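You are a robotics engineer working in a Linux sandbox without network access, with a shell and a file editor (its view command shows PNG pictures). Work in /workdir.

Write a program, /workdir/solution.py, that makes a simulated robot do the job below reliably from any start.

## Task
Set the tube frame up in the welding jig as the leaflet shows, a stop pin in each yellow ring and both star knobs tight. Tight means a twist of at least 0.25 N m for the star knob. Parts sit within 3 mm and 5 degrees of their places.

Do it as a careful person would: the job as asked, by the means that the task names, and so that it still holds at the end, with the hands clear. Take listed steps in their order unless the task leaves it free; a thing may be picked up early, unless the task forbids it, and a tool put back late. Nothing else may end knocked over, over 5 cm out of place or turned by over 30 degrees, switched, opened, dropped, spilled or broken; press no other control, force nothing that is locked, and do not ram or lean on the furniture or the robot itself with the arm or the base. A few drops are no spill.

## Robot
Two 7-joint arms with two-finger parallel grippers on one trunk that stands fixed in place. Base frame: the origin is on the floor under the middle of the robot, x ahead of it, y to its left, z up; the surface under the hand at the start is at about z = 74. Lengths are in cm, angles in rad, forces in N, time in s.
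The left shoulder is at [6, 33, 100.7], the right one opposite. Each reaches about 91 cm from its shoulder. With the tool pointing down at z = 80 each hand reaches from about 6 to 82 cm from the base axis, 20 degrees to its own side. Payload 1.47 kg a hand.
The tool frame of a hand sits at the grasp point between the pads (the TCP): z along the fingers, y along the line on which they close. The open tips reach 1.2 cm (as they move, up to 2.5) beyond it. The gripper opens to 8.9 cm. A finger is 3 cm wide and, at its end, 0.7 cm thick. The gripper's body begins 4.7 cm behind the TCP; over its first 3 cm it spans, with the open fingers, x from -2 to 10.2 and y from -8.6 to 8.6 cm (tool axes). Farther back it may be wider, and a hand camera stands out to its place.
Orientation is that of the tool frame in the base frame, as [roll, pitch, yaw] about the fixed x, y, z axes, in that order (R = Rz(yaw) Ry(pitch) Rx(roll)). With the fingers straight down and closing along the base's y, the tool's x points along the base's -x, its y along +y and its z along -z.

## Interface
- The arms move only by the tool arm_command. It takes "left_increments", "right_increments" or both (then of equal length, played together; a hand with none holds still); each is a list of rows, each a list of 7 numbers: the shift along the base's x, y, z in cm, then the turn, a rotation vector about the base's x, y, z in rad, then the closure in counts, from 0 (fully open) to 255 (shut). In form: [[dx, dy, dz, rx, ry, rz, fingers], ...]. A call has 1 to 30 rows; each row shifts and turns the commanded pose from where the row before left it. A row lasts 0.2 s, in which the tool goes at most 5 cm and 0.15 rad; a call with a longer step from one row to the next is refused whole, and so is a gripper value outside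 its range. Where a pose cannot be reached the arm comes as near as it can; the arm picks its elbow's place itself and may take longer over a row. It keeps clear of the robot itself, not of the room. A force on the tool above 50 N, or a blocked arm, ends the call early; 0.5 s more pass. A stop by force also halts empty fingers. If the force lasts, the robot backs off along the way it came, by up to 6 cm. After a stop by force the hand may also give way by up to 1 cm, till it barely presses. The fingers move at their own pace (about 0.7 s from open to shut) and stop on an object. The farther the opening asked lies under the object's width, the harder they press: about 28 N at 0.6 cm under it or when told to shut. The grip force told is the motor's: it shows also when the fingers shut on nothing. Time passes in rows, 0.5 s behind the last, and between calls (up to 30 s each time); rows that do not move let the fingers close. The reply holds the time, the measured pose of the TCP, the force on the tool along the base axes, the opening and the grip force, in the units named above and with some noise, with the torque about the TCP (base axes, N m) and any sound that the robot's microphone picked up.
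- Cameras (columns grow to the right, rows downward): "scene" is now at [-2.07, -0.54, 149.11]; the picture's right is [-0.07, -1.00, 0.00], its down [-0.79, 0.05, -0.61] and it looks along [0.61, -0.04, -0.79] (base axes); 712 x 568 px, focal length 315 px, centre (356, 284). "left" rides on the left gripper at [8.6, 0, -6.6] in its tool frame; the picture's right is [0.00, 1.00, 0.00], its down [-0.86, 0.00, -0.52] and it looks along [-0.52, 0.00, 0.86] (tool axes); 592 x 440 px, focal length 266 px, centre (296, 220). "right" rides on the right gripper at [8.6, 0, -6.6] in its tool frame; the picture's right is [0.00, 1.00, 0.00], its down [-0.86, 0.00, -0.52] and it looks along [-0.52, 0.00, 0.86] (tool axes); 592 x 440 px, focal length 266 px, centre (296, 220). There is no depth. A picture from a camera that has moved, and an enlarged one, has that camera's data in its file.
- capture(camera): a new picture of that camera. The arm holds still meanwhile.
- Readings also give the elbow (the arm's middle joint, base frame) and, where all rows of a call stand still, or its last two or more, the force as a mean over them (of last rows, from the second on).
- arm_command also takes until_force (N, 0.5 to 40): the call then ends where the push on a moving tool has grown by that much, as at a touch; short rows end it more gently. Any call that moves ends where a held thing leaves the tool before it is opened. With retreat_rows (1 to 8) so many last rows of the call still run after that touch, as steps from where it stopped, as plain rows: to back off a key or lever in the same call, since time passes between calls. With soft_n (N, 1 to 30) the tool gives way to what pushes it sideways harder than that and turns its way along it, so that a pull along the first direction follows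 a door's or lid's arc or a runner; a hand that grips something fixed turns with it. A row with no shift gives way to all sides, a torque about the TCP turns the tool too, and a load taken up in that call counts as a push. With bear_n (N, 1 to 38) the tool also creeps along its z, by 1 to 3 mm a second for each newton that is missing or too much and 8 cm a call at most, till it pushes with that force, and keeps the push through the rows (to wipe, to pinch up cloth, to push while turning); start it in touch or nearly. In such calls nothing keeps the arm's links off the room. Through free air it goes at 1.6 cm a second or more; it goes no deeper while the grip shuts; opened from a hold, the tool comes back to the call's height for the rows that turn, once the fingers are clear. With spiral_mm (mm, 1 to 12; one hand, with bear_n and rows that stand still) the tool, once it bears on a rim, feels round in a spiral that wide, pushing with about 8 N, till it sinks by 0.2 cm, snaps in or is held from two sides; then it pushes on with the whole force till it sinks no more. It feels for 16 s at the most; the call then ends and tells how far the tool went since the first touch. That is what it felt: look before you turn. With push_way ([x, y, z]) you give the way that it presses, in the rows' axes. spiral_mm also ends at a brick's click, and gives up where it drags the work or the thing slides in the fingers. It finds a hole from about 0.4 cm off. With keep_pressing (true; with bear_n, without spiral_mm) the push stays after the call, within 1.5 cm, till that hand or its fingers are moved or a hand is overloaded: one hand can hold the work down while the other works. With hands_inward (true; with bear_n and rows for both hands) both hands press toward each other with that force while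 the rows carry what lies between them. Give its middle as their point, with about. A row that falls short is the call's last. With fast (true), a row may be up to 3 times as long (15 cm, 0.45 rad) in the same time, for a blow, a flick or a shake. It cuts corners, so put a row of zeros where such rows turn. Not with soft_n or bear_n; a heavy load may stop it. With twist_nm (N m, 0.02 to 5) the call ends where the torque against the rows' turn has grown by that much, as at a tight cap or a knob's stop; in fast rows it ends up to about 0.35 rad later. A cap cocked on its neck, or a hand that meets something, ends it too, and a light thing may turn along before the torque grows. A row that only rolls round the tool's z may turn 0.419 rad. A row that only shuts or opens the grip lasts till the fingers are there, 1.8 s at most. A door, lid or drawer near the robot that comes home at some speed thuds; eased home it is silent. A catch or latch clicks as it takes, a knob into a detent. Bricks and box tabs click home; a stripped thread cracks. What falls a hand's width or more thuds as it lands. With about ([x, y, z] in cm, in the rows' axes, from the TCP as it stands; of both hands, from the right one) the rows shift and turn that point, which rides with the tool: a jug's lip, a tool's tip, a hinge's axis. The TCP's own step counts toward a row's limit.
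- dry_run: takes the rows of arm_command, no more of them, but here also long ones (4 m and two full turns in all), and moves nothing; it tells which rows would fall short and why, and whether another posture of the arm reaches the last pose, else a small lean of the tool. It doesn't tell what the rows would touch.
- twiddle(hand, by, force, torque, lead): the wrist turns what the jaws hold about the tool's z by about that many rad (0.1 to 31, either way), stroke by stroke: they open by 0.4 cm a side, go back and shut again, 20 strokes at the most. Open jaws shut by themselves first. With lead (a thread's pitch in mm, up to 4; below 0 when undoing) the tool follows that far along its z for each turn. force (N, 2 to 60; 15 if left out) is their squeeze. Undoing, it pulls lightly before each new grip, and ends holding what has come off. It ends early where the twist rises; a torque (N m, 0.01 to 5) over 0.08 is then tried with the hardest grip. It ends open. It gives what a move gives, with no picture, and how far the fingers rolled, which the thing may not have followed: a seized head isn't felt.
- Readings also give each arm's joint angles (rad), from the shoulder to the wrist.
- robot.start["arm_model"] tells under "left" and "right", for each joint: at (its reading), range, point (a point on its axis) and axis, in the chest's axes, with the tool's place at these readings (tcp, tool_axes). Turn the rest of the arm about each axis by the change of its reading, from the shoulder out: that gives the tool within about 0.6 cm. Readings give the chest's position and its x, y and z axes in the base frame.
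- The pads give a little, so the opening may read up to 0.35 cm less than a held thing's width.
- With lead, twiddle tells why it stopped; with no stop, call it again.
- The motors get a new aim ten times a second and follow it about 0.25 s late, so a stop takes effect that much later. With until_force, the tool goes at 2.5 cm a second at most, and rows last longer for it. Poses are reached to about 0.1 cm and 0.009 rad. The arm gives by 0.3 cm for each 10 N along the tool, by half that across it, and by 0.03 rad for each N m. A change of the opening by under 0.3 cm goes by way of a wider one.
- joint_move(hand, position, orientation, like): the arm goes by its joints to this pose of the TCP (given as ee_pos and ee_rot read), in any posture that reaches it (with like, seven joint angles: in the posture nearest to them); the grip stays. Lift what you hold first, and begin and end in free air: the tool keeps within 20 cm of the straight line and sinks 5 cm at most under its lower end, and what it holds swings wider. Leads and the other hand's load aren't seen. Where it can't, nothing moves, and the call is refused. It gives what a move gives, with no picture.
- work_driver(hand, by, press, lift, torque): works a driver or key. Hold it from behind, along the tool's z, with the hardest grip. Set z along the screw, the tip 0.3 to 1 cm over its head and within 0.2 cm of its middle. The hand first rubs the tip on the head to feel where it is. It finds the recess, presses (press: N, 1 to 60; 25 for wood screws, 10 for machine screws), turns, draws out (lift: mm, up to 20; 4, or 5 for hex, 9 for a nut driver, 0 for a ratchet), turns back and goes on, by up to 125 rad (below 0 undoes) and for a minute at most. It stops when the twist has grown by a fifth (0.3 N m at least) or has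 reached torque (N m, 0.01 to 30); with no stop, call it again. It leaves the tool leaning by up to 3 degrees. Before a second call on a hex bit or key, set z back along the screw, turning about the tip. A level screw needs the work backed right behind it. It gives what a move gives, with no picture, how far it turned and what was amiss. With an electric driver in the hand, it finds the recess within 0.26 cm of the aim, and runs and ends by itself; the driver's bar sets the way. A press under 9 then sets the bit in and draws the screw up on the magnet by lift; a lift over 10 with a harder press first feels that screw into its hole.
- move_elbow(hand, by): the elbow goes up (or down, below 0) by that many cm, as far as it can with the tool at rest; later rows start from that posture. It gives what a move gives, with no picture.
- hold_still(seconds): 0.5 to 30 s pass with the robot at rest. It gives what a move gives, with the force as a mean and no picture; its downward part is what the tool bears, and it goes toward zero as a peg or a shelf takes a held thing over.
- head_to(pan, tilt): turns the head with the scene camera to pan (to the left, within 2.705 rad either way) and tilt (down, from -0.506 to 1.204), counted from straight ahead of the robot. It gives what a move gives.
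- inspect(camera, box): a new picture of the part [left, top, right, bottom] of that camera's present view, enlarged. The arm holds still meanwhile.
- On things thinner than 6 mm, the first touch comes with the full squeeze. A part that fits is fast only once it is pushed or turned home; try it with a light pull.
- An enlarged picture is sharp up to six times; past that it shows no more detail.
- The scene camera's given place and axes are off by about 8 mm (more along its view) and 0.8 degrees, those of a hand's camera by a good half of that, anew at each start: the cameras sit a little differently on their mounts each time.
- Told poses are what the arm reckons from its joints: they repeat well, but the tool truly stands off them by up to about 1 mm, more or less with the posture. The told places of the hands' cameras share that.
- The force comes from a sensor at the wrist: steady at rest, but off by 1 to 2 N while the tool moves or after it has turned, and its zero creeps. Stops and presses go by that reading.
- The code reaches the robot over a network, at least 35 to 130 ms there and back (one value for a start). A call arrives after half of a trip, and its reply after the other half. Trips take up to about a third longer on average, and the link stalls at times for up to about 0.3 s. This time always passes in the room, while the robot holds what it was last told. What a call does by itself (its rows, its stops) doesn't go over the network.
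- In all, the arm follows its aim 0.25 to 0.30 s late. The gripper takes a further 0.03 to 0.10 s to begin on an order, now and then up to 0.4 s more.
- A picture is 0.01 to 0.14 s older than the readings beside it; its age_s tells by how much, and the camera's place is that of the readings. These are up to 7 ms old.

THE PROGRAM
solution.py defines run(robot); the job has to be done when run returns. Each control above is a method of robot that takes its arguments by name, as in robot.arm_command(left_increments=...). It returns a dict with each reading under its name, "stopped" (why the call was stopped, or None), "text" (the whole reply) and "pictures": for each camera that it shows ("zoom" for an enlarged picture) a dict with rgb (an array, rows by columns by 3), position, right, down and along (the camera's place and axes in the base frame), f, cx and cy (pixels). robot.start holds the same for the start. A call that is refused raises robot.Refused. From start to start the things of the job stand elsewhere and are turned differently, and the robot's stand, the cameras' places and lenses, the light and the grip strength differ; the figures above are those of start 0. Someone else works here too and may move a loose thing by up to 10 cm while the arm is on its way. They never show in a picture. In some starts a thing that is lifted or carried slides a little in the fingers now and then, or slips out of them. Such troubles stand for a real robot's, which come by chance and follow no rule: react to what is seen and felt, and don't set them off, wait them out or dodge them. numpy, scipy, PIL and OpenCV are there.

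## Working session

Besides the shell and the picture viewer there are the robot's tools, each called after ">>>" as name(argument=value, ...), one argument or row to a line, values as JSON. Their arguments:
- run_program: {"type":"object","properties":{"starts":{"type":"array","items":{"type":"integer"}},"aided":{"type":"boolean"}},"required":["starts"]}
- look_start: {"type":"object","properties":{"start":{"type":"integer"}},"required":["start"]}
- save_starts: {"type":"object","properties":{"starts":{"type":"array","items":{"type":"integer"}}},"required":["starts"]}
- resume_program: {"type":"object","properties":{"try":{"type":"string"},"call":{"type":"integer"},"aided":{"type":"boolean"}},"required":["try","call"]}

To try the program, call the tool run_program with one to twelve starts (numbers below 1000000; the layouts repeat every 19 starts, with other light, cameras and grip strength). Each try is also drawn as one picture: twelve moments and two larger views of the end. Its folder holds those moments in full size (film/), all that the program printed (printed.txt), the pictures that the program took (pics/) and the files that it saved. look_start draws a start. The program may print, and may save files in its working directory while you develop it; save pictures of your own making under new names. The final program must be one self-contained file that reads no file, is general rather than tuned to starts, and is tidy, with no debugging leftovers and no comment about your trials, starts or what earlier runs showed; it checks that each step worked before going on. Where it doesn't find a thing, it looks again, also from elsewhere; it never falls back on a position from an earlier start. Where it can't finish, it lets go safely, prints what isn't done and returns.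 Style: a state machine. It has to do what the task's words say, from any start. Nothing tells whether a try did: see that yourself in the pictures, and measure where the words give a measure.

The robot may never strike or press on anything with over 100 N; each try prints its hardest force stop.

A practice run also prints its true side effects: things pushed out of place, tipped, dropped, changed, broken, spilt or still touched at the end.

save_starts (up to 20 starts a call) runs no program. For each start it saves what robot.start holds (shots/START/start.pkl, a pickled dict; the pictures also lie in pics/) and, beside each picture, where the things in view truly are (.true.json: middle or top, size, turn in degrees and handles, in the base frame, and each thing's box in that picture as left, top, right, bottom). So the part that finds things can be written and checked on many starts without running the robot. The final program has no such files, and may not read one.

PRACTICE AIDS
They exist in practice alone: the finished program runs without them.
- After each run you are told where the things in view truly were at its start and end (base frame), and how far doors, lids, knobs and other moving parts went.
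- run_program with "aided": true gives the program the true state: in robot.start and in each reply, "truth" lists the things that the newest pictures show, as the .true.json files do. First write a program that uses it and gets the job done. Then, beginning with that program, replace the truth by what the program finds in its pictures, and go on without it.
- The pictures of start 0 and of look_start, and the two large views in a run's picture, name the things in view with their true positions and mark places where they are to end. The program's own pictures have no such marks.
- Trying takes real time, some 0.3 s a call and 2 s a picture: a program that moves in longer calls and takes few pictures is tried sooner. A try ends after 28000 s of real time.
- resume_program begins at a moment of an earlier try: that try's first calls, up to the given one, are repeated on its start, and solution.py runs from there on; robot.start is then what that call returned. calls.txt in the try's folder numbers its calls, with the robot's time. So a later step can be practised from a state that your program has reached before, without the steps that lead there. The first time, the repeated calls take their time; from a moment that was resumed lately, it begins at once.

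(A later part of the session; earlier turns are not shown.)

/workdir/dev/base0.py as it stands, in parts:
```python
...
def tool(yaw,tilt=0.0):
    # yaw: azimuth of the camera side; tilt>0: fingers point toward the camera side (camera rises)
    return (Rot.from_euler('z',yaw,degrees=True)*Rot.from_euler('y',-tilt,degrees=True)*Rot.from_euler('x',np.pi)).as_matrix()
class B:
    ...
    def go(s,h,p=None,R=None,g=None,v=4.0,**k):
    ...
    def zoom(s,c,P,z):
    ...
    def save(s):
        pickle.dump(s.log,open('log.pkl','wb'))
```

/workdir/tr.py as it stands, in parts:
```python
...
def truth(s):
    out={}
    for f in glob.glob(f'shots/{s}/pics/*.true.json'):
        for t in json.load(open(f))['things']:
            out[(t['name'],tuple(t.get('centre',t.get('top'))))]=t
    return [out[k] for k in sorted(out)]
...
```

View /workdir/pics/m.png

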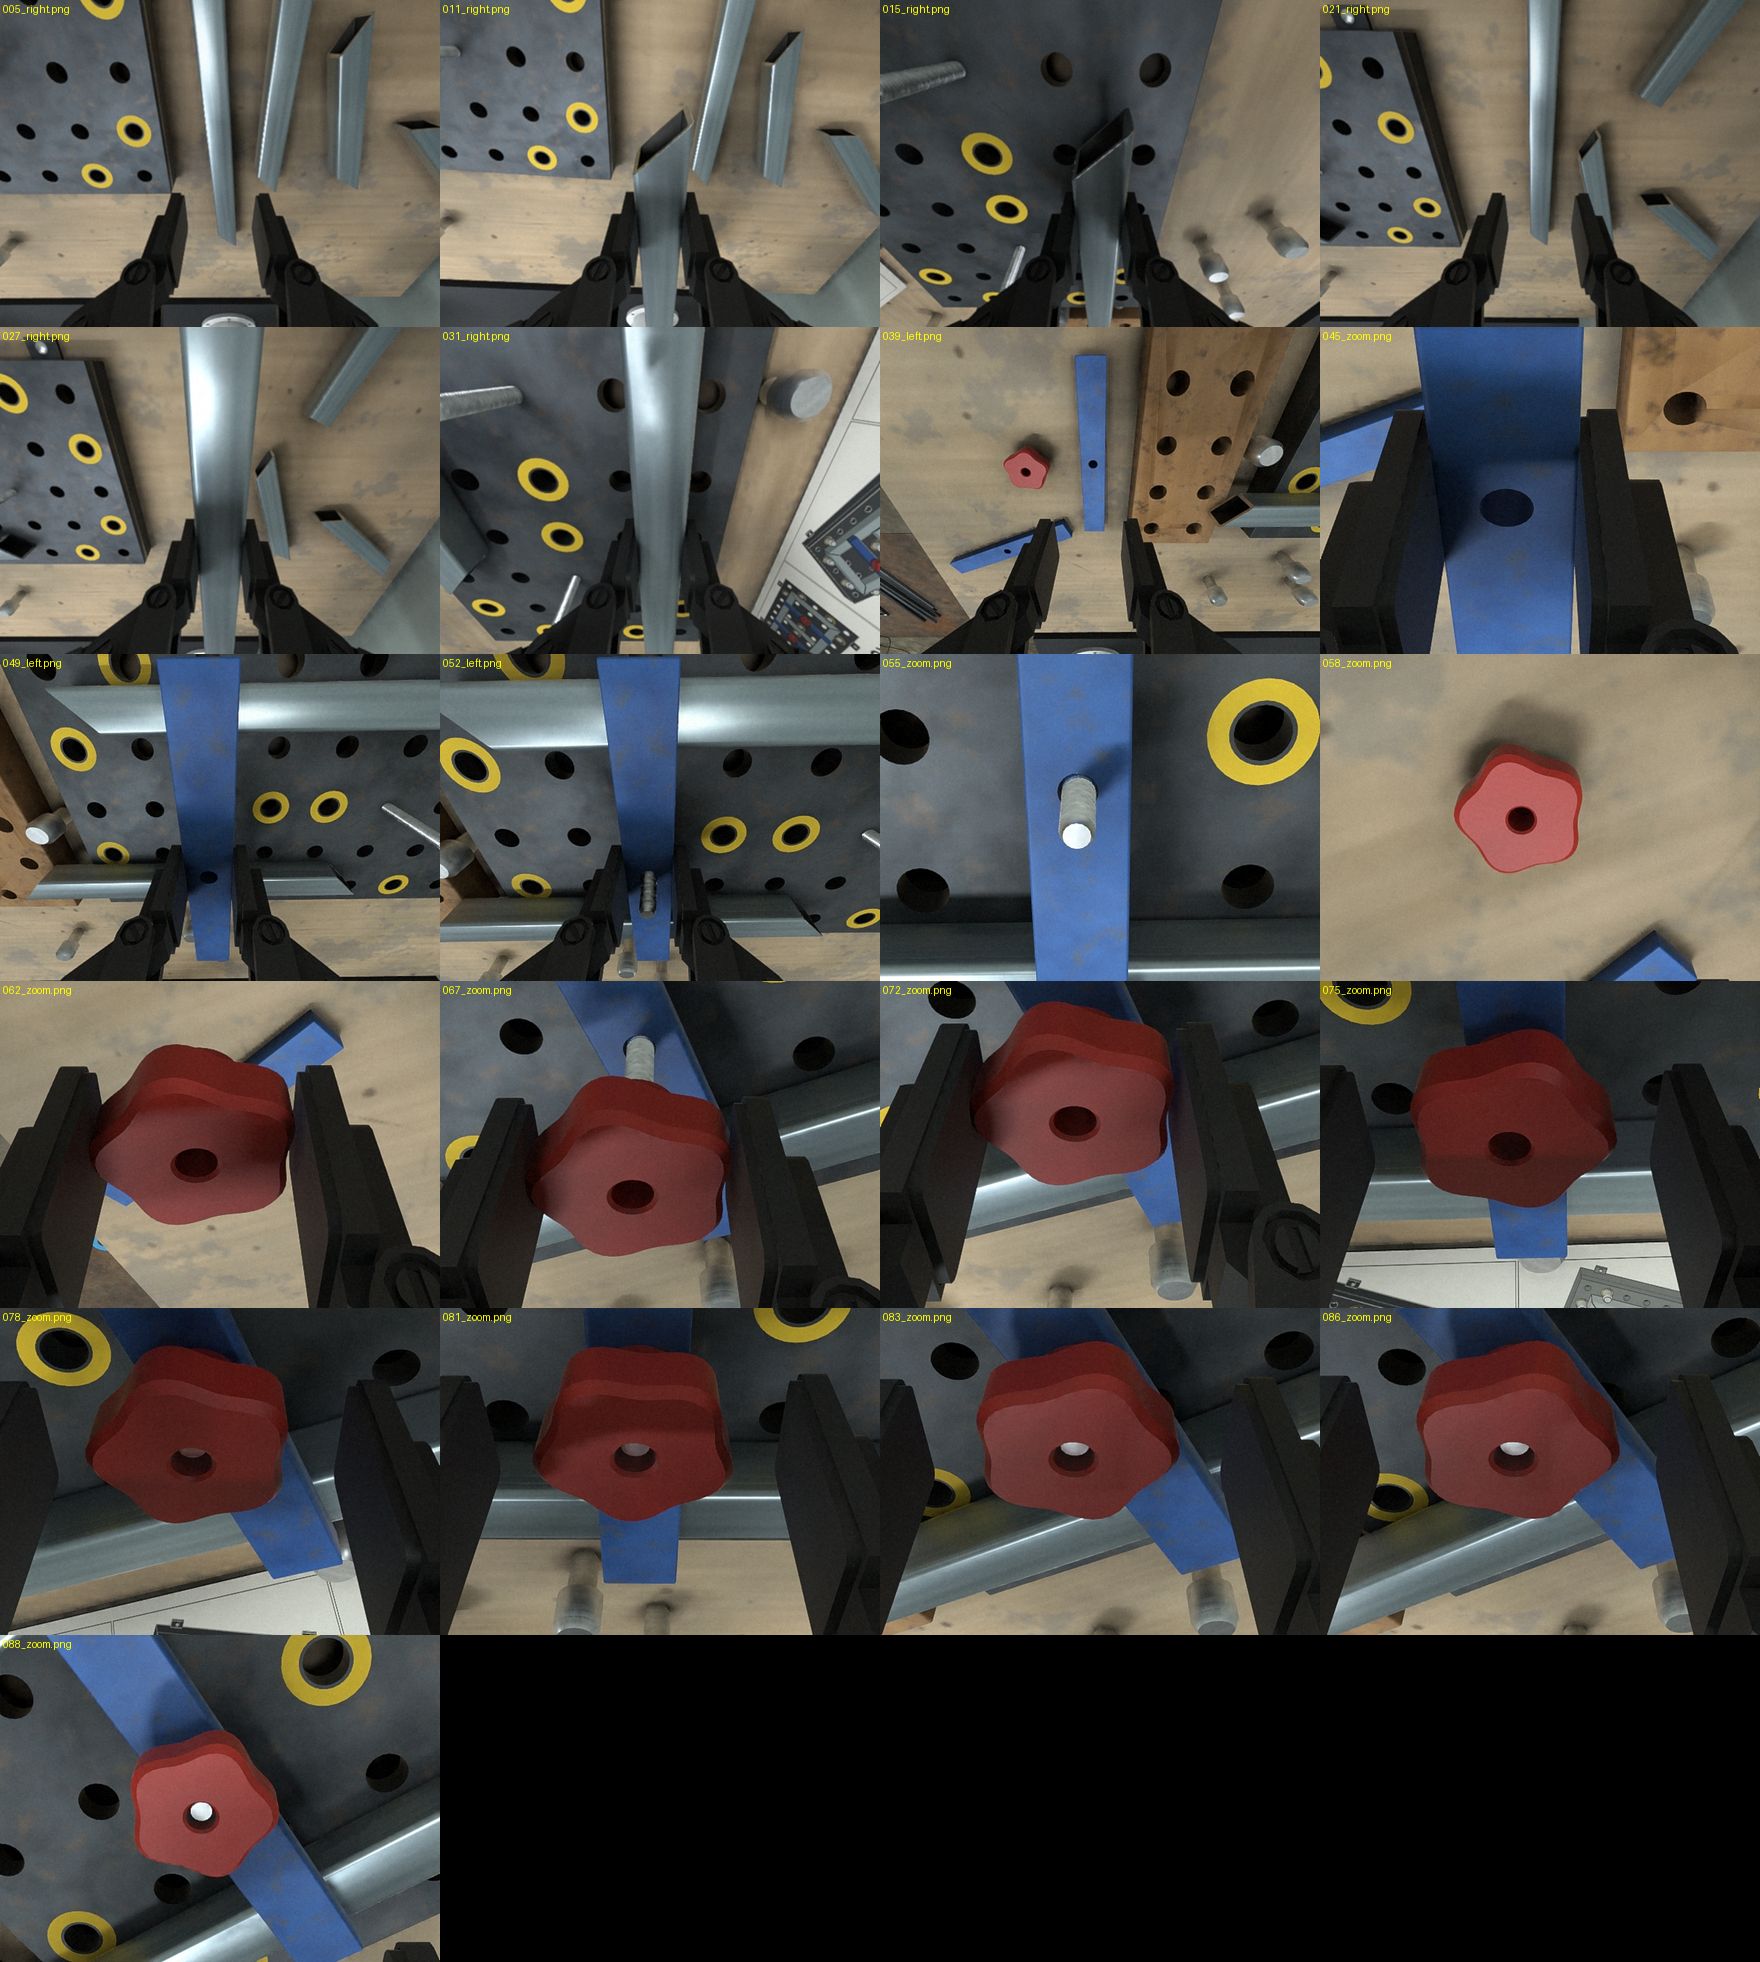

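```bash
cd /workdir
cat dev/base0.py - > solution.py <<'E'
from scipy.optimize import least_squares
def fk(m,q):
    R=np.eye(3);t=np.zeros(3)
    for a,p,q0,qq in zip(m['axis'],m['point'],m['at'],q):
        a=np.array(a)/np.linalg.norm(a);Q=Rot.from_rotvec(a*(qq-q0)).as_matrix();t=t+R@(p-Q@p);R=R@Q
    return R@m['tcp']+t+[0,0,100.7],R@np.array(m['tool_axes']).T
def natural(m,h,p,R):
    sg=1 if h=='left' else -1
    az=np.arctan2(p[1]-33*sg,p[0]-6);q0=np.array([az*m['axis'][0][2],-.6,0,2.2,0,1.5,0])
    def res(q):
        a,b=fk(m,q);return np.r_[a-p,30*Rot.from_matrix(b@R.T).as_rotvec(),10*q[2]]
    return least_squares(res,q0).x
def run(robot):
    t0=time.time()
    b=B(robot);M=robot.start['arm_model'];truth={}
    cap0=b.cap
    def cap(c,box=None):
        r=robot.capture(camera=c) if box is None else robot.inspect(camera=c,box=[int(x) for x in box])
        p=list(r['pictures'].values())[0]
        for t in r['truth']: truth[(t['name'],round(t['centre'][0]),round(t['centre'][1]))]=t
        b.log.append((c,box,p,{k:v for k,v in b.last.items() if k not in('pictures','truth')}));return p
    b.cap=cap
    def park(h):
        sg=1 if h=='left' else -1;p=np.array([24,42*sg,112.]);R=tool(0)
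        q=natural(M[h],h,p,R)
        b.last=robot.joint_move(hand=h,position=p.tolist(),orientation=Rot.from_matrix(R).as_euler('xyz').tolist(),like=q.tolist())
        print('park',b.last['clock'],q.round(2),b.last[h+'_joint angles'],b.last[h+'_elbow'],b.last['stopped'])
    park('left');park('right')
    p=cap('scene')
    import cv2
    hsv=cv2.cvtColor(p['rgb'],cv2.COLOR_RGB2HSV);m=(hsv[...,0]>20)&(hsv[...,0]<36)&(hsv[...,1]>140)&(hsv[...,2]>110)
    v,u=np.nonzero(m);r=np.c_[(u-p['cx'])/p['f'],(v-p['cy'])/p['f'],1+0*u]@np.array([p['right'],p['down'],p['along']])
    P=p['position']+r*((77.2-p['position'][2])/r[:,2:]);P=P[(P[:,0]>45)&(P[:,0]<77)&(abs(P[:,1]+5)<32)]
    c=(np.percentile(P,3,axis=0)+np.percentile(P,97,axis=0))/2 if len(P)>30 else np.array([61.5,-5,77.2]);print(c)
    f=p['f']
    for x,ys,F in ((36,(42,3,-36),1250),(60,(48,14,-20,-54),1500),(86,(42,0,-45),1600)):
        for y in ys: b.zoom('scene',[x,y+c[1]+5,76],F/f)
    for h,sg in (('left',1),('right',-1)):
        S=np.array([6,33*sg]);d=c[:2]-S;D=np.linalg.norm(d);al=np.degrees(np.arctan2(d[1],d[0]));T=S+d/D*min(D-6,61)
        b.go(h,[*T,98],tool(al));cap(h)
        b.go(h,[*T,98],tool(al+110));cap(h)
        b.go(h,[*T,98],tool(al));b.go(h,[*T,98],tool(al-110));cap(h)
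        b.go(h,[*T,89],tool(al));cap(h)
        b.go(h,[*T,90],tool(al,45));cap(h)
        for x,y,tl in (((38,22,22),(60,30,22),(78,22,32)) if h=='left' else ((42,-35,22),(68,-35,28))):
            b.go(h,[x,y+c[1]+5,100],tool(0,tl));cap(h,[0,0,370,275]);cap(h,[222,0,592,275])
        b.go(h,[24,42*sg,112.],tool(0));print(b.last[h+'_elbow'])
    b.log.append(list(truth.values()))
    b.save()
    print(time.time()-t0,' '*2500)
E
df -h /workdir | tail -1
```

```text
/dev/vda        252G  1.6G   80G   2% /
```

>>> run_program(
  starts=[1],
  aided=true,
)

```text
start 1: the program ran to its end; ended at 66 s after 52 calls; force stops 0; side effects: none; picture: runs/009_start1/film.png
truly, at the start (base frame, cm): stop pin middle [66.6, 46.6, 76.0], turned 142.0 degrees; stop pin middle [65.2, 38.2, 76.0], turned 105.0 degrees; stop pin middle [72.5, 16.0, 76.0], turned -72.0 degrees; stop pin middle [41.7, 9.4, 76.1], turned -139.0 degrees; stop pin middle [35.7, 3.4, 76.0], turned 12.0 degrees; stop pin middle [47.1, 3.3, 76.0], turned -41.0 degrees; stop pin middle [88.8, 24.3, 76.0], turned 35.0 degrees; stop pin middle [77.4, 15.5, 76.0], turned -120.0 degrees; stop pin middle [72.2, 36.2, 76.0], turned -81.0 degrees; stop pin middle [42.7, 18.0, 76.0], turned 134.0 degrees; long mitred tube middle [66.1, -30.2, 75.2], turned 0.0 degrees; short mitred tube middle [64.5, -43.0, 75.2], turned 171.0 degrees; clamp bar middle [56.1, 32.2, 74.6], turned -95.0 degrees; long mitred tube middle [63.0, -36.8, 75.2], turned -1.0 degrees; short mitred tube middle [47.3, -52.5, 75.2], turned 74.0 degrees; clamp bar middle [49.4, 44.3, 74.6], turned -101.0 degrees
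truly, at the end (base frame, cm): stop pin middle [66.6, 46.6, 76.0], turned 142.0 degrees; stop pin middle [65.2, 38.2, 76.0], turned 105.0 degrees; stop pin middle [72.5, 16.0, 76.0], turned -72.0 degrees; stop pin middle [41.7, 9.4, 76.1], turned -139.0 degrees; stop pin middle [35.7, 3.4, 76.0], turned 12.0 degrees; stop pin middle [47.1, 3.3, 76.0], turned -41.0 degrees; stop pin middle [88.8, 24.3, 76.0], turned 35.0 degrees; stop pin middle [77.4, 15.5, 76.0], turned -120.0 degrees; stop pin middle [72.2, 36.2, 76.0], turned -81.0 degrees; stop pin middle [42.7, 18.0, 76.0], turned 134.0 degrees; long mitred tube middle [66.1, -30.2, 75.2], turned 0.0 degrees; short mitred tube middle [64.5, -43.0, 75.2], turned 171.0 degrees; clamp bar middle [56.1, 32.2, 74.6], turned -95.0 degrees; long mitred tube middle [63.0, -36.8, 75.2], turned -1.0 degrees; short mitred tube middle [47.3, -52.5, 75.2], turned 74.0 degrees; clamp bar middle [49.4, 44.3, 74.6], turned -101.0 degrees
```

```bash
cd /workdir; d=$(ls -d runs/* | tail -1); echo $d; sed 's/err.*q \[/q [/;s/  */ /g' $d/printed.txt; du -sh $d
```

```text
runs/009_start1
park 3.0 [-0.46 -0.9 -0. 2.3 -0. 1.75 -0.46] [-0.457, -0.902, -0.002, 2.293, -0.002, 1.752, -0.459] [-11.71, 24.28, 123.02] None
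park 6.0 [-0.46 -0.9 -0. 2.3 0. 1.75 -0.46] [-0.457, -0.908, -0.003, 2.297, -0.003, 1.751, -0.456] [-11.8, -24.2, 122.9] None
[61.49411474 -6.45292842 77.2 ]
left t 11.1 at [55.68 -2.27 97.95] q [ 0.09 0.59 0.76 1.35 -0.41 1.35 0.24]
left t 15.6 at [55.64 -2.56 97.86] q [ 0.3 0.52 0.44 1.36 -0.22 1.31 2.05]
left t 19.0 at [55.79 -2.3 98.02] q [ 0.1 0.6 0.74 1.32 -0.4 1.37 0.22]
left t 22.5 at [55.65 -2.24 97.97] q [-0.08 0.74 1.09 1.33 -0.64 1.44 -1.57]
left t 26.0 at [55.67 -2.39 89.12] q [ 0.08 0.67 0.73 1.5 -0.47 1.16 0.28]
left t 28.4 at [55.73 -2.32 90.01] q [ 0.71 0.3 -0.16 2.28 -0.34 -0.24 0.32]
left t 30.7 at [37.9 20.56 99.95] q [ 1.07 -0.85 -0.49 2.66 -0.7 1.05 0.95]
left t 32.7 at [ 60.01 28.49 100.04] q [ 1.58 -0.22 -1.42 2.09 -0.41 0.74 0.38]
left t 34.5 at [ 78.01 20.55 100. ] q [ 2.7 -0.72 -2.23 1.4 -0.93 0.84 0.69]
left t 38.3 at [ 24.02 42.03 111.93] q [ 0.75 -1.18 -0.45 2.25 -0.46 1.99 0.37]
[-10.88, 51.89, 116.29]
right t 41.7 at [56.17 -9.06 97.98] q [-0.14 0.35 0.7 1.64 -0.24 1.24 0.15]
right t 45.2 at [55.97 -9.11 97.97] q [-0.37 0.45 1.01 1.64 -0.39 1.27 -1.66]
right t 48.6 at [56.15 -9.07 97.92] q [-0.13 0.35 0.68 1.65 -0.23 1.23 0.15]
right t 52.0 at [56.09 -9.07 98.04] q [ 0.06 0.3 0.44 1.65 -0.13 1.22 2.01]
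right t 55.5 at [56.06 -9.07 89.01] q [-0.15 0.44 0.69 1.79 -0.33 1.02 0.22]
right t 58.0 at [56.12 -9.17 89.99] q [ 0.58 0.17 -0.17 2.5 -0.15 -0.31 0.13]
right t 60.5 at [ 41.94 -36.38 99.93] q [ 0.03 -0.7 -0.14 2.67 -0.07 0.78 -0.05]
right t 62.6 at [ 68.09 -36.51 100.04] q [ 0.09 0.18 -0.16 1.91 0.11 0.57 -0.14]
right t 65.7 at [ 23.97 -41.99 111.97] q [-0.04 -0.95 -0.2 2.3 -0.16 1.77 -0.2 ]
[-14.79, -33.1, 121.99]
86.1499993801117 
45M	runs/009_start1
```

>>> run_program(
  starts=[0,2,3,4,5,6,7,8,9,10,11,12],
  aided=true,
)

```text
start 0: the program ran to its end; ended at 71 s after 52 calls; force stops 0; side effects: none; picture: runs/010_start0/film.png
truly, at the start (base frame, cm): stop pin middle [42.5, 5.5, 76.0], turned 10.0 degrees; stop pin middle [37.1, 14.6, 76.0], turned -99.0 degrees; stop pin middle [70.5, 38.0, 76.0], turned -51.0 degrees; stop pin middle [37.8, 24.3, 76.0], turned -113.0 degrees; stop pin middle [59.5, 17.4, 76.0], turned 120.0 degrees; stop pin middle [88.6, 20.1, 76.0], turned 47.0 degrees; stop pin middle [36.9, 1.4, 76.0], turned -2.0 degrees; stop pin middle [51.4, 16.6, 75.2], turned -180.0 degrees; stop pin middle [81.4, 25.4, 76.0], turned -40.0 degrees; stop pin middle [76.1, 2.1, 76.0], turned 140.0 degrees; long mitred tube middle [54.8, -30.9, 75.2], turned 4.0 degrees; short mitred tube middle [56.9, -43.5, 75.2], turned 16.0 degrees; clamp bar middle [57.5, 32.5, 74.6], turned -90.0 degrees; long mitred tube middle [64.6, -36.4, 75.2], turned 0.0 degrees; short mitred tube middle [51.6, -56.7, 75.2], turned -130.0 degrees; clamp bar middle [44.7, 44.3, 74.6], turned -157.0 degrees
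truly, at the end (base frame, cm): stop pin middle [42.5, 5.5, 76.0], turned 10.0 degrees; stop pin middle [37.1, 14.6, 76.0], turned -99.0 degrees; stop pin middle [70.5, 38.0, 76.0], turned -51.0 degrees; stop pin middle [37.8, 24.3, 76.0], turned -113.0 degrees; stop pin middle [59.5, 17.4, 76.0], turned 120.0 degrees; stop pin middle [88.6, 20.1, 76.0], turned 47.0 degrees; stop pin middle [36.9, 1.4, 76.0], turned -2.0 degrees; stop pin middle [51.4, 16.6, 75.2], turned -180.0 degrees; stop pin middle [81.4, 25.4, 76.0], turned -40.0 degrees; stop pin middle [76.1, 2.1, 76.0], turned 140.0 degrees; long mitred tube middle [54.8, -30.9, 75.2], turned 4.0 degrees; short mitred tube middle [56.9, -43.5, 75.2], turned 16.0 degrees; clamp bar middle [57.5, 32.5, 74.6], turned -90.0 degrees; long mitred tube middle [64.6, -36.4, 75.2], turned 0.0 degrees; short mitred tube middle [51.6, -56.7, 75.2], turned -130.0 degrees; clamp bar middle [44.7, 44.3, 74.6], turned -157.0 degrees

start 2: the program ran to its end; ended at 66 s after 52 calls; force stops 0; side effects: none; picture: runs/010_start2/film.png
truly, at the start (base frame, cm): stop pin middle [40.6, 0.5, 76.0], turned 24.0 degrees; stop pin middle [36.7, 21.3, 76.0], turned -64.0 degrees; stop pin middle [44.3, 30.4, 76.0], turned -41.0 degrees; stop pin middle [67.5, 11.9, 76.0], turned 93.0 degrees; stop pin middle [67.6, 43.3, 76.0], turned -91.0 degrees; stop pin middle [43.7, -23.4, 76.0], turned -60.0 degrees; stop pin middle [75.4, 35.4, 76.0], turned -105.0 degrees; stop pin middle [75.4, -1.8, 76.0], turned -152.0 degrees; stop pin middle [29.3, 9.6, 76.0], turned -161.0 degrees; stop pin middle [76.3, 12.0, 76.0], turned -143.0 degrees; long mitred tube middle [62.2, -35.7, 75.2], turned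 -3.0 degrees; short mitred tube middle [60.5, -48.2, 75.2], turned -3.0 degrees; clamp bar middle [58.5, 27.2, 74.6], turned -88.0 degrees; long mitred tube middle [61.0, -42.0, 75.2], turned 2.0 degrees; short mitred tube middle [48.4, -59.2, 75.2], turned 137.0 degrees; clamp bar middle [57.5, 33.3, 74.6], turned -90.0 degrees
truly, at the end (base frame, cm): stop pin middle [40.6, 0.5, 76.0], turned 24.0 degrees; stop pin middle [36.7, 21.3, 76.0], turned -64.0 degrees; stop pin middle [44.3, 30.4, 76.0], turned -41.0 degrees; stop pin middle [67.5, 11.9, 76.0], turned 93.0 degrees; stop pin middle [67.6, 43.3, 76.0], turned -91.0 degrees; stop pin middle [43.7, -23.4, 76.0], turned -60.0 degrees; stop pin middle [75.4, 35.4, 76.0], turned -105.0 degrees; stop pin middle [75.4, -1.8, 76.0], turned -152.0 degrees; stop pin middle [29.3, 9.6, 76.0], turned -161.0 degrees; stop pin middle [76.3, 12.0, 76.0], turned -143.0 degrees; long mitred tube middle [62.2, -35.7, 75.2], turned -3.0 degrees; short mitred tube middle [60.5, -48.2, 75.2], turned -3.0 degrees; clamp bar middle [58.5, 27.2, 74.6], turned -88.0 degrees; long mitred tube middle [61.0, -42.0, 75.2], turned 2.0 degrees; short mitred tube middle [48.4, -59.2, 75.2], turned 137.0 degrees; clamp bar middle [57.5, 33.3, 74.6], turned -90.0 degrees

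start 3: the program ran to its end; ended at 72 s after 52 calls; force stops 0; side effects: none; picture: runs/010_start3/film.png
truly, at the start (base frame, cm): stop pin middle [51.1, 10.8, 76.0], turned 93.0 degrees; stop pin middle [36.1, -11.1, 76.0], turned 105.0 degrees; stop pin middle [62.9, 11.4, 76.0], turned -119.0 degrees; stop pin middle [74.7, 22.3, 75.1], turned 89.0 degrees; stop pin middle [80.3, 12.4, 76.0], turned -110.0 degrees; stop pin middle [44.2, 15.8, 76.0], turned 67.0 degrees; stop pin middle [34.8, -2.0, 76.0], turned -145.0 degrees; stop pin middle [75.8, -9.4, 76.0], turned -22.0 degrees; stop pin middle [39.4, 34.5, 76.0], turned -157.0 degrees; stop pin middle [39.7, 0.4, 76.0], turned -12.0 degrees; long mitred tube middle [62.7, -34.5, 75.2], turned -3.0 degrees; short mitred tube middle [47.6, -59.0, 75.2], turned 24.0 degrees; clamp bar middle [59.4, 29.2, 74.6], turned -84.0 degrees; long mitred tube middle [63.2, -40.6, 75.2], turned -2.0 degrees; short mitred tube middle [71.5, -59.8, 75.2], turned 135.0 degrees; clamp bar middle [60.6, 41.2, 74.6], turned 135.0 degrees
truly, at the end (base frame, cm): stop pin middle [51.1, 10.8, 76.0], turned 93.0 degrees; stop pin middle [36.1, -11.1, 76.0], turned 105.0 degrees; stop pin middle [62.9, 11.4, 76.0], turned -119.0 degrees; stop pin middle [74.7, 22.3, 75.1], turned 89.0 degrees; stop pin middle [80.3, 12.4, 76.0], turned -110.0 degrees; stop pin middle [44.2, 15.8, 76.0], turned 67.0 degrees; stop pin middle [34.8, -2.0, 76.0], turned -145.0 degrees; stop pin middle [75.8, -9.4, 76.0], turned -22.0 degrees; stop pin middle [39.4, 34.5, 76.0], turned -157.0 degrees; stop pin middle [39.7, 0.4, 76.0], turned -12.0 degrees; long mitred tube middle [62.7, -34.5, 75.2],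 turned -3.0 degrees; short mitred tube middle [47.6, -59.0, 75.2], turned 24.0 degrees; clamp bar middle [59.4, 29.2, 74.6], turned -84.0 degrees; long mitred tube middle [63.2, -40.6, 75.2], turned -2.0 degrees; short mitred tube middle [71.5, -59.8, 75.2], turned 135.0 degrees; clamp bar middle [60.6, 41.2, 74.6], turned 135.0 degrees

start 4: the program ran to its end; ended at 70 s after 52 calls; force stops 0; side effects: none; picture: runs/010_start4/film.png
truly, at the start (base frame, cm): stop pin middle [73.7, 17.7, 75.2], turned -8.0 degrees; stop pin middle [43.9, 25.4, 76.0], turned 172.0 degrees; stop pin middle [50.1, 48.6, 76.0], turned 66.0 degrees; stop pin middle [48.6, 39.1, 76.0], turned 108.0 degrees; stop pin middle [57.3, 16.8, 75.2], turned 0.0 degrees; stop pin middle [77.8, 25.1, 76.0], turned 153.0 degrees; stop pin middle [69.3, 35.7, 76.0], turned 144.0 degrees; stop pin middle [34.0, 9.6, 76.0], turned -176.0 degrees; stop pin middle [62.6, 15.9, 76.0], turned -28.0 degrees; stop pin middle [77.8, 15.1, 76.0], turned -142.0 degrees; long mitred tube middle [59.2, -29.0, 75.2], turned -7.0 degrees; short mitred tube middle [43.0, -2.5, 75.2], turned -104.0 degrees; clamp bar middle [42.6, 32.9, 74.6], turned -85.0 degrees; long mitred tube middle [58.6, -35.8, 75.2], turned 1.0 degrees; short mitred tube middle [60.7, -51.5, 75.2], turned 109.0 degrees; clamp bar middle [69.3, 40.6, 74.6], turned 87.0 degrees
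truly, at the end (base frame, cm): stop pin middle [73.7, 17.7, 75.2], turned -8.0 degrees; stop pin middle [43.9, 25.4, 76.0], turned 172.0 degrees; stop pin middle [50.1, 48.6, 76.0], turned 66.0 degrees; stop pin middle [48.6, 39.1, 76.0], turned 108.0 degrees; stop pin middle [57.3, 16.8, 75.2], turned 0.0 degrees; stop pin middle [77.8, 25.1, 76.0], turned 153.0 degrees; stop pin middle [69.3, 35.7, 76.0], turned 144.0 degrees; stop pin middle [34.0, 9.6, 76.0], turned -176.0 degrees; stop pin middle [62.6, 15.9, 76.0], turned -28.0 degrees; stop pin middle [77.8, 15.1, 76.0], turned -142.0 degrees; long mitred tube middle [59.2, -29.0, 75.2], turned -7.0 degrees; short mitred tube middle [43.0, -2.5, 75.2], turned -104.0 degrees; clamp bar middle [42.6, 32.9, 74.6], turned -85.0 degrees; long mitred tube middle [58.6, -35.8, 75.2], turned 1.0 degrees; short mitred tube middle [60.7, -51.5, 75.2], turned 109.0 degrees; clamp bar middle [69.3, 40.6, 74.6], turned 87.0 degrees

start 5: the program ran to its end; ended at 67 s after 52 calls; force stops 0; side effects: none; picture: runs/010_start5/film.png
truly, at the start (base frame, cm): stop pin middle [80.7, 20.9, 76.0], turned -99.0 degrees; stop pin middle [54.4, 16.8, 75.2], turned 0.0 degrees; stop pin middle [69.0, 41.8, 76.0], turned 159.0 degrees; stop pin middle [40.4, 22.9, 76.0], turned -48.0 degrees; stop pin middle [89.1, 21.4, 76.0], turned -136.0 degrees; stop pin middle [50.8, 45.1, 76.0], turned -19.0 degrees; stop pin middle [41.4, 9.2, 76.0], turned 45.0 degrees; stop pin middle [45.2, 31.5, 76.0], turned 156.0 degrees; stop pin middle [38.0, 1.5, 76.0], turned 15.0 degrees; stop pin middle [68.9, 16.3, 76.0], turned 160.0 degrees; long mitred tube middle [61.2, -29.1, 75.2], turned -3.0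 degrees; short mitred tube middle [36.6, -44.9, 75.2], turned 152.0 degrees; clamp bar middle [59.1, 31.8, 74.6], turned -87.0 degrees; long mitred tube middle [65.5, -36.5, 75.2], turned 0.0 degrees; short mitred tube middle [54.2, -52.2, 75.2], turned 39.0 degrees; clamp bar middle [40.3, 44.6, 74.6], turned -15.0 degrees
truly, at the end (base frame, cm): stop pin middle [80.7, 20.9, 76.0], turned -99.0 degrees; stop pin middle [54.4, 16.8, 75.2], turned 0.0 degrees; stop pin middle [69.0, 41.8, 76.0], turned 159.0 degrees; stop pin middle [40.4, 22.9, 76.0], turned -48.0 degrees; stop pin middle [89.1, 21.4, 76.0], turned -136.0 degrees; stop pin middle [50.8, 45.1, 76.0], turned -19.0 degrees; stop pin middle [41.4, 9.2, 76.0], turned 45.0 degrees; stop pin middle [45.2, 31.5, 76.0], turned 156.0 degrees; stop pin middle [38.0, 1.5, 76.0], turned 15.0 degrees; stop pin middle [68.9, 16.3, 76.0], turned 160.0 degrees; long mitred tube middle [61.2, -29.1, 75.2], turned -3.0 degrees; short mitred tube middle [36.6, -44.9, 75.2], turned 152.0 degrees; clamp bar middle [59.1, 31.8, 74.6], turned -87.0 degrees; long mitred tube middle [65.5, -36.5, 75.2], turned 0.0 degrees; short mitred tube middle [54.2, -52.2, 75.2], turned 39.0 degrees; clamp bar middle [40.3, 44.6, 74.6], turned -15.0 degrees

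start 6: the program ran to its end; ended at 67 s after 52 calls; force stops 0; side effects: none; picture: runs/010_start6/film.png
truly, at the start (base frame, cm): stop pin middle [39.5, 16.4, 76.0], turned 30.0 degrees; stop pin middle [45.0, -1.9, 76.0], turned -98.0 degrees; stop pin middle [39.0, 10.1, 76.0], turned -22.0 degrees; stop pin middle [43.5, 5.8, 76.0], turned 15.0 degrees; stop pin middle [37.8, 27.4, 76.0], turned 177.0 degrees; stop pin middle [75.7, -5.6, 76.0], turned -135.0 degrees; stop pin middle [89.5, 26.9, 76.0], turned -65.0 degrees; stop pin middle [43.3, 25.2, 76.0], turned -127.0 degrees; stop pin middle [73.3, 37.2, 76.0], turned 60.0 degrees; stop pin middle [78.1, 20.9, 76.0], turned -90.0 degrees; long mitred tube middle [70.9, -30.4, 75.2], turned 179.0 degrees; short mitred tube middle [57.0, -42.1, 75.2], turned 0.0 degrees; clamp bar middle [61.3, 31.9, 74.6], turned -86.0 degrees; long mitred tube middle [59.9, -37.3, 75.2], turned 0.0 degrees; short mitred tube middle [50.8, -48.2, 75.2], turned -9.0 degrees; clamp bar middle [58.8, 46.0, 74.6], turned 92.0 degrees
truly, at the end (base frame, cm): stop pin middle [39.5, 16.4, 76.0], turned 30.0 degrees; stop pin middle [45.0, -1.9, 76.0], turned -98.0 degrees; stop pin middle [39.0, 10.1, 76.0], turned -22.0 degrees; stop pin middle [43.5, 5.8, 76.0], turned 15.0 degrees; stop pin middle [37.8, 27.4, 76.0], turned 177.0 degrees; stop pin middle [75.7, -5.6, 76.0], turned -135.0 degrees; stop pin middle [89.5, 26.9, 76.0], turned -65.0 degrees; stop pin middle [43.3, 25.2, 76.0], turned -127.0 degrees; stop pin middle [73.3, 37.2, 76.0], turned 60.0 degrees; stop pin middle [78.1, 20.9, 76.0], turned -90.0 degrees; long mitred tube middle [70.9, -30.4, 75.2], turned 179.0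 degrees; short mitred tube middle [57.0, -42.1, 75.2], turned 0.0 degrees; clamp bar middle [61.3, 31.9, 74.6], turned -86.0 degrees; long mitred tube middle [59.9, -37.3, 75.2], turned 0.0 degrees; short mitred tube middle [50.8, -48.2, 75.2], turned -9.0 degrees; clamp bar middle [58.8, 46.0, 74.6], turned 92.0 degrees

start 7: the program ran to its end; ended at 73 s after 52 calls; force stops 0; side effects: none; picture: runs/010_start7/film.png
truly, at the start (base frame, cm): stop pin middle [73.6, 36.9, 76.0], turned -92.0 degrees; stop pin middle [40.2, 5.3, 76.0], turned -74.0 degrees; stop pin middle [40.7, 19.3, 76.0], turned -165.0 degrees; stop pin middle [40.3, 0.9, 76.0], turned 100.0 degrees; stop pin middle [46.9, 9.6, 76.0], turned 65.0 degrees; stop pin middle [46.1, 19.6, 76.0], turned 171.0 degrees; stop pin middle [46.5, 3.9, 76.0], turned 31.0 degrees; stop pin middle [75.6, 8.7, 76.0], turned 160.0 degrees; stop pin middle [81.7, 29.1, 76.0], turned -29.0 degrees; stop pin middle [66.5, 12.0, 77.0], turned -55.0 degrees; long mitred tube middle [49.0, -22.8, 75.2], turned -5.0 degrees; short mitred tube middle [51.1, -36.2, 75.2], turned 6.0 degrees; clamp bar middle [58.3, 36.6, 74.6], turned -92.0 degrees; long mitred tube middle [56.1, -30.3, 75.2], turned -1.0 degrees; short mitred tube middle [56.6, -43.8, 75.2], turned 2.0 degrees; clamp bar middle [52.6, 43.3, 74.6], turned -92.0 degrees
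truly, at the end (base frame, cm): stop pin middle [73.6, 36.9, 76.0], turned -92.0 degrees; stop pin middle [40.2, 5.3, 76.0], turned -74.0 degrees; stop pin middle [40.7, 19.3, 76.0], turned -165.0 degrees; stop pin middle [40.3, 0.9, 76.0], turned 100.0 degrees; stop pin middle [46.9, 9.6, 76.0], turned 65.0 degrees; stop pin middle [46.1, 19.6, 76.0], turned 171.0 degrees; stop pin middle [46.5, 3.9, 76.0], turned 31.0 degrees; stop pin middle [75.6, 8.7, 76.0], turned 160.0 degrees; stop pin middle [81.7, 29.1, 76.0], turned -29.0 degrees; stop pin middle [66.5, 12.0, 77.0], turned -55.0 degrees; long mitred tube middle [49.0, -22.8, 75.2], turned -5.0 degrees; short mitred tube middle [51.1, -36.2, 75.2], turned 6.0 degrees; clamp bar middle [58.3, 36.6, 74.6], turned -92.0 degrees; long mitred tube middle [56.1, -30.3, 75.2], turned -1.0 degrees; short mitred tube middle [56.6, -43.8, 75.2], turned 2.0 degrees; clamp bar middle [52.6, 43.3, 74.6], turned -92.0 degrees

start 8: the program ran to its end; ended at 70 s after 52 calls; force stops 0; side effects: none; picture: runs/010_start8/film.png
truly, at the start (base frame, cm): stop pin middle [43.2, 15.3, 75.2], turned -103.0 degrees; stop pin middle [74.6, 10.2, 76.0], turned -165.0 degrees; stop pin middle [60.4, 38.2, 76.0], turned -127.0 degrees; stop pin middle [49.9, 7.3, 75.2], turned 180.0 degrees; stop pin middle [31.9, 4.9, 76.0], turned 69.0 degrees; stop pin middle [48.2, 36.5, 76.0], turned 95.0 degrees; stop pin middle [63.3, 16.5, 76.8], turned -90.0 degrees; stop pin middle [69.8, 6.8, 75.2], turned -2.0 degrees; stop pin middle [87.5, 10.1, 76.0], turned -93.0 degrees; stop pin middle [69.3, 26.4, 76.0], turned 133.0 degrees; long mitred tube middle [47.7, -39.2, 75.2], turned 0.0 degrees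; short mitred tube middle [56.1, -52.9, 75.2], turned 1.0 degrees; clamp bar middle [48.2, 22.6, 74.6], turned -86.0 degrees; long mitred tube middle [73.0, -45.9, 75.2], turned -8.0 degrees; short mitred tube middle [48.4, -65.2, 75.2], turned 94.0 degrees; clamp bar middle [55.5, 27.9, 74.6], turned -88.0 degrees
truly, at the end (base frame, cm): stop pin middle [43.2, 15.3, 75.2], turned -103.0 degrees; stop pin middle [74.6, 10.2, 76.0], turned -165.0 degrees; stop pin middle [60.4, 38.2, 76.0], turned -127.0 degrees; stop pin middle [49.9, 7.3, 75.2], turned 180.0 degrees; stop pin middle [31.9, 4.9, 76.0], turned 69.0 degrees; stop pin middle [48.2, 36.5, 76.0], turned 95.0 degrees; stop pin middle [63.3, 16.5, 76.8], turned -90.0 degrees; stop pin middle [69.8, 6.8, 75.2], turned -2.0 degrees; stop pin middle [87.5, 10.1, 76.0], turned -93.0 degrees; stop pin middle [69.3, 26.4, 76.0], turned 133.0 degrees; long mitred tube middle [47.7, -39.2, 75.2], turned 0.0 degrees; short mitred tube middle [56.1, -52.9, 75.2], turned 1.0 degrees; clamp bar middle [48.2, 22.6, 74.6], turned -86.0 degrees; long mitred tube middle [73.0, -45.9, 75.2], turned -8.0 degrees; short mitred tube middle [48.4, -65.2, 75.2], turned 94.0 degrees; clamp bar middle [55.5, 27.9, 74.6], turned -88.0 degrees

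start 9: the program ran to its end; ended at 69 s after 52 calls; force stops 0; side effects: none; picture: runs/010_start9/film.png
truly, at the start (base frame, cm): stop pin middle [64.3, 55.8, 76.0], turned -110.0 degrees; stop pin middle [76.0, 29.6, 76.0], turned -84.0 degrees; stop pin middle [87.3, 28.6, 76.0], turned 147.0 degrees; stop pin middle [39.2, -2.5, 76.0], turned 89.0 degrees; stop pin middle [52.0, 21.1, 76.0], turned -158.0 degrees; stop pin middle [92.8, 31.7, 76.0], turned -139.0 degrees; stop pin middle [71.6, 21.4, 76.0], turned -32.0 degrees; stop pin middle [48.7, 51.6, 76.0], turned 119.0 degrees; stop pin middle [40.0, 26.6, 76.0], turned -103.0 degrees; stop pin middle [81.5, 29.6, 76.0], turned 152.0 degrees; long mitred tube middle [64.5, -25.5, 75.2], turned 0.0 degrees; short mitred tube middle [65.8, -21.8, 75.2], turned 0.0 degrees; clamp bar middle [55.6, 39.8, 74.6], turned -80.0 degrees; long mitred tube middle [67.5, -35.6, 75.2], turned -4.0 degrees; short mitred tube middle [62.0, -41.6, 75.2], turned 6.0 degrees; clamp bar middle [30.7, 11.6, 74.6], turned -30.0 degrees
truly, at the end (base frame, cm): stop pin middle [64.3, 55.8, 76.0], turned -110.0 degrees; stop pin middle [76.0, 29.6, 76.0], turned -84.0 degrees; stop pin middle [87.3, 28.6, 76.0], turned 147.0 degrees; stop pin middle [39.2, -2.5, 76.0], turned 89.0 degrees; stop pin middle [52.0, 21.1, 76.0], turned -158.0 degrees; stop pin middle [92.8, 31.7, 76.0], turned -139.0 degrees; stop pin middle [71.6, 21.4, 76.0], turned -32.0 degrees; stop pin middle [48.7, 51.6, 76.0], turned 119.0 degrees; stop pin middle [40.0, 26.6, 76.0], turned -103.0 degrees; stop pin middle [81.5, 29.6, 76.0], turned 152.0 degrees; long mitred tube middle [64.5, -25.5, 75.2],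 turned 0.0 degrees; short mitred tube middle [65.8, -21.8, 75.2], turned 0.0 degrees; clamp bar middle [55.6, 39.8, 74.6], turned -80.0 degrees; long mitred tube middle [67.5, -35.6, 75.2], turned -4.0 degrees; short mitred tube middle [62.0, -41.6, 75.2], turned 6.0 degrees; clamp bar middle [30.7, 11.6, 74.6], turned -30.0 degrees

start 10: the program ran to its end; ended at 68 s after 52 calls; force stops 0; side effects: none; picture: runs/010_start10/film.png
truly, at the start (base frame, cm): stop pin middle [51.5, 28.6, 76.8], turned -87.0 degrees; stop pin middle [38.7, 11.8, 75.2], turned -79.0 degrees; stop pin middle [39.5, 0.4, 76.0], turned 101.0 degrees; stop pin middle [45.1, 21.8, 76.0], turned 154.0 degrees; stop pin middle [76.3, 17.7, 76.0], turned 137.0 degrees; stop pin middle [42.5, -2.2, 76.0], turned 76.0 degrees; stop pin middle [36.0, 38.2, 76.0], turned 99.0 degrees; stop pin middle [36.4, 29.9, 76.0], turned -164.0 degrees; stop pin middle [88.7, 32.1, 76.0], turned -135.0 degrees; stop pin middle [73.2, 35.7, 76.0], turned -154.0 degrees; long mitred tube middle [71.3, -25.3, 75.2], turned -3.0 degrees; short mitred tube middle [54.3, -46.0, 75.2], turned 97.0 degrees; clamp bar middle [56.9, 37.7, 74.6], turned -88.0 degrees; long mitred tube middle [66.1, -33.3, 75.2], turned 0.0 degrees; short mitred tube middle [31.6, -19.7, 75.2], turned -60.0 degrees; clamp bar middle [47.2, 50.4, 74.6], turned 121.0 degrees
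truly, at the end (base frame, cm): stop pin middle [51.5, 28.6, 76.8], turned -87.0 degrees; stop pin middle [38.7, 11.8, 75.2], turned -79.0 degrees; stop pin middle [39.5, 0.4, 76.0], turned 101.0 degrees; stop pin middle [45.1, 21.8, 76.0], turned 154.0 degrees; stop pin middle [76.3, 17.7, 76.0], turned 137.0 degrees; stop pin middle [42.5, -2.2, 76.0], turned 76.0 degrees; stop pin middle [36.0, 38.2, 76.0], turned 99.0 degrees; stop pin middle [36.4, 29.9, 76.0], turned -164.0 degrees; stop pin middle [88.7, 32.1, 76.0], turned -135.0 degrees; stop pin middle [73.2, 35.7, 76.0], turned -154.0 degrees; long mitred tube middle [71.3, -25.3, 75.2], turned -3.0 degrees; short mitred tube middle [54.3, -46.0, 75.2], turned 97.0 degrees; clamp bar middle [56.9, 37.7, 74.6], turned -88.0 degrees; long mitred tube middle [66.1, -33.3, 75.2], turned 0.0 degrees; short mitred tube middle [31.6, -19.7, 75.2], turned -60.0 degrees; clamp bar middle [47.2, 50.4, 74.6], turned 121.0 degrees

start 11: the program ran to its end; ended at 68 s after 52 calls; force stops 0; side effects: none; picture: runs/010_start11/film.png
truly, at the start (base frame, cm): stop pin middle [78.6, 23.0, 76.0], turned 11.0 degrees; stop pin middle [76.8, 7.1, 75.2], turned -89.0 degrees; stop pin middle [44.6, -9.4, 76.0], turned 171.0 degrees; stop pin middle [57.1, 11.0, 76.0], turned -144.0 degrees; stop pin middle [40.8, 20.8, 76.0], turned 152.0 degrees; stop pin middle [73.9, 25.1, 75.1], turned 1.0 degrees; stop pin middle [42.1, 3.2, 76.0], turned 6.0 degrees; stop pin middle [66.7, 28.1, 76.0], turned -139.0 degrees; stop pin middle [51.3, 25.5, 76.0], turned -137.0 degrees; stop pin middle [36.3, 4.4, 76.0], turned 104.0 degrees; long mitred tube middle [65.1, -35.1, 75.2], turned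 -179.0 degrees; short mitred tube middle [42.5, -52.6, 75.2], turned -24.0 degrees; clamp bar middle [51.7, 42.3, 74.6], turned 123.0 degrees; long mitred tube middle [64.6, -41.7, 75.2], turned 2.0 degrees; short mitred tube middle [64.7, -60.1, 75.2], turned 38.0 degrees; clamp bar middle [50.7, 31.5, 74.6], turned -88.0 degrees
truly, at the end (base frame, cm): stop pin middle [78.6, 23.0, 76.0], turned 11.0 degrees; stop pin middle [76.8, 7.1, 75.2], turned -89.0 degrees; stop pin middle [44.6, -9.4, 76.0], turned 171.0 degrees; stop pin middle [57.1, 11.0, 76.0], turned -144.0 degrees; stop pin middle [40.8, 20.8, 76.0], turned 152.0 degrees; stop pin middle [73.9, 25.1, 75.1], turned 1.0 degrees; stop pin middle [42.1, 3.2, 76.0], turned 6.0 degrees; stop pin middle [66.7, 28.1, 76.0], turned -139.0 degrees; stop pin middle [51.3, 25.5, 76.0], turned -137.0 degrees; stop pin middle [36.3, 4.4, 76.0], turned 104.0 degrees; long mitred tube middle [65.1, -35.1, 75.2], turned -179.0 degrees; short mitred tube middle [42.5, -52.6, 75.2], turned -24.0 degrees; clamp bar middle [51.7, 42.3, 74.6], turned 123.0 degrees; long mitred tube middle [64.6, -41.7, 75.2], turned 2.0 degrees; short mitred tube middle [64.7, -60.1, 75.2], turned 38.0 degrees; clamp bar middle [50.7, 31.5, 74.6], turned -88.0 degrees

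start 12: the program ran to its end; ended at 68 s after 52 calls; force stops 0; side effects: none; picture: runs/010_start12/film.png
truly, at the start (base frame, cm): stop pin middle [41.6, 34.7, 76.0], turned -107.0 degrees; stop pin middle [44.9, 10.0, 76.0], turned -12.0 degrees; stop pin middle [37.0, 15.4, 76.0], turned -171.0 degrees; stop pin middle [42.7, 21.8, 76.0], turned -139.0 degrees; stop pin middle [51.5, 11.2, 76.0], turned 163.0 degrees; stop pin middle [47.1, -10.9, 76.0], turned -68.0 degrees; stop pin middle [40.3, -11.6, 76.0], turned 155.0 degrees; stop pin middle [76.6, 31.9, 76.0], turned 175.0 degrees; stop pin middle [70.2, 30.7, 76.0], turned 162.0 degrees; stop pin middle [77.1, 20.8, 76.0], turned -109.0 degrees; long mitred tube middle [54.2, -36.1, 75.2], turned 0.0 degrees; short mitred tube middle [69.4, -62.9, 75.2], turned -44.0 degrees; clamp bar middle [56.3, 27.5, 74.6], turned -81.0 degrees; long mitred tube middle [62.6, -41.7, 75.2], turned 1.0 degrees; short mitred tube middle [54.0, -47.8, 75.2], turned 180.0 degrees; clamp bar middle [55.1, 37.2, 74.6], turned 90.0 degrees
truly, at the end (base frame, cm): stop pin middle [41.6, 34.7, 76.0], turned -107.0 degrees; stop pin middle [44.9, 10.0, 76.0], turned -12.0 degrees; stop pin middle [37.0, 15.4, 76.0], turned -171.0 degrees; stop pin middle [42.7, 21.8, 76.0], turned -139.0 degrees; stop pin middle [51.5, 11.2, 76.0], turned 163.0 degrees; stop pin middle [47.1, -10.9, 76.0], turned -68.0 degrees; stop pin middle [40.3, -11.6, 76.0], turned 155.0 degrees; stop pin middle [76.6, 31.9, 76.0], turned 175.0 degrees; stop pin middle [70.2, 30.7, 76.0], turned 162.0 degrees; stop pin middle [77.1, 20.8, 76.0], turned -109.0 degrees; long mitred tube middle [54.2, -36.1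, 75.2], turned 0.0 degrees; short mitred tube middle [69.4, -62.9, 75.2], turned -44.0 degrees; clamp bar middle [56.3, 27.5, 74.6], turned -81.0 degrees; long mitred tube middle [62.6, -41.7, 75.2], turned 1.0 degrees; short mitred tube middle [54.0, -47.8, 75.2], turned 180.0 degrees; clamp bar middle [55.1, 37.2, 74.6], turned 90.0 degrees
```

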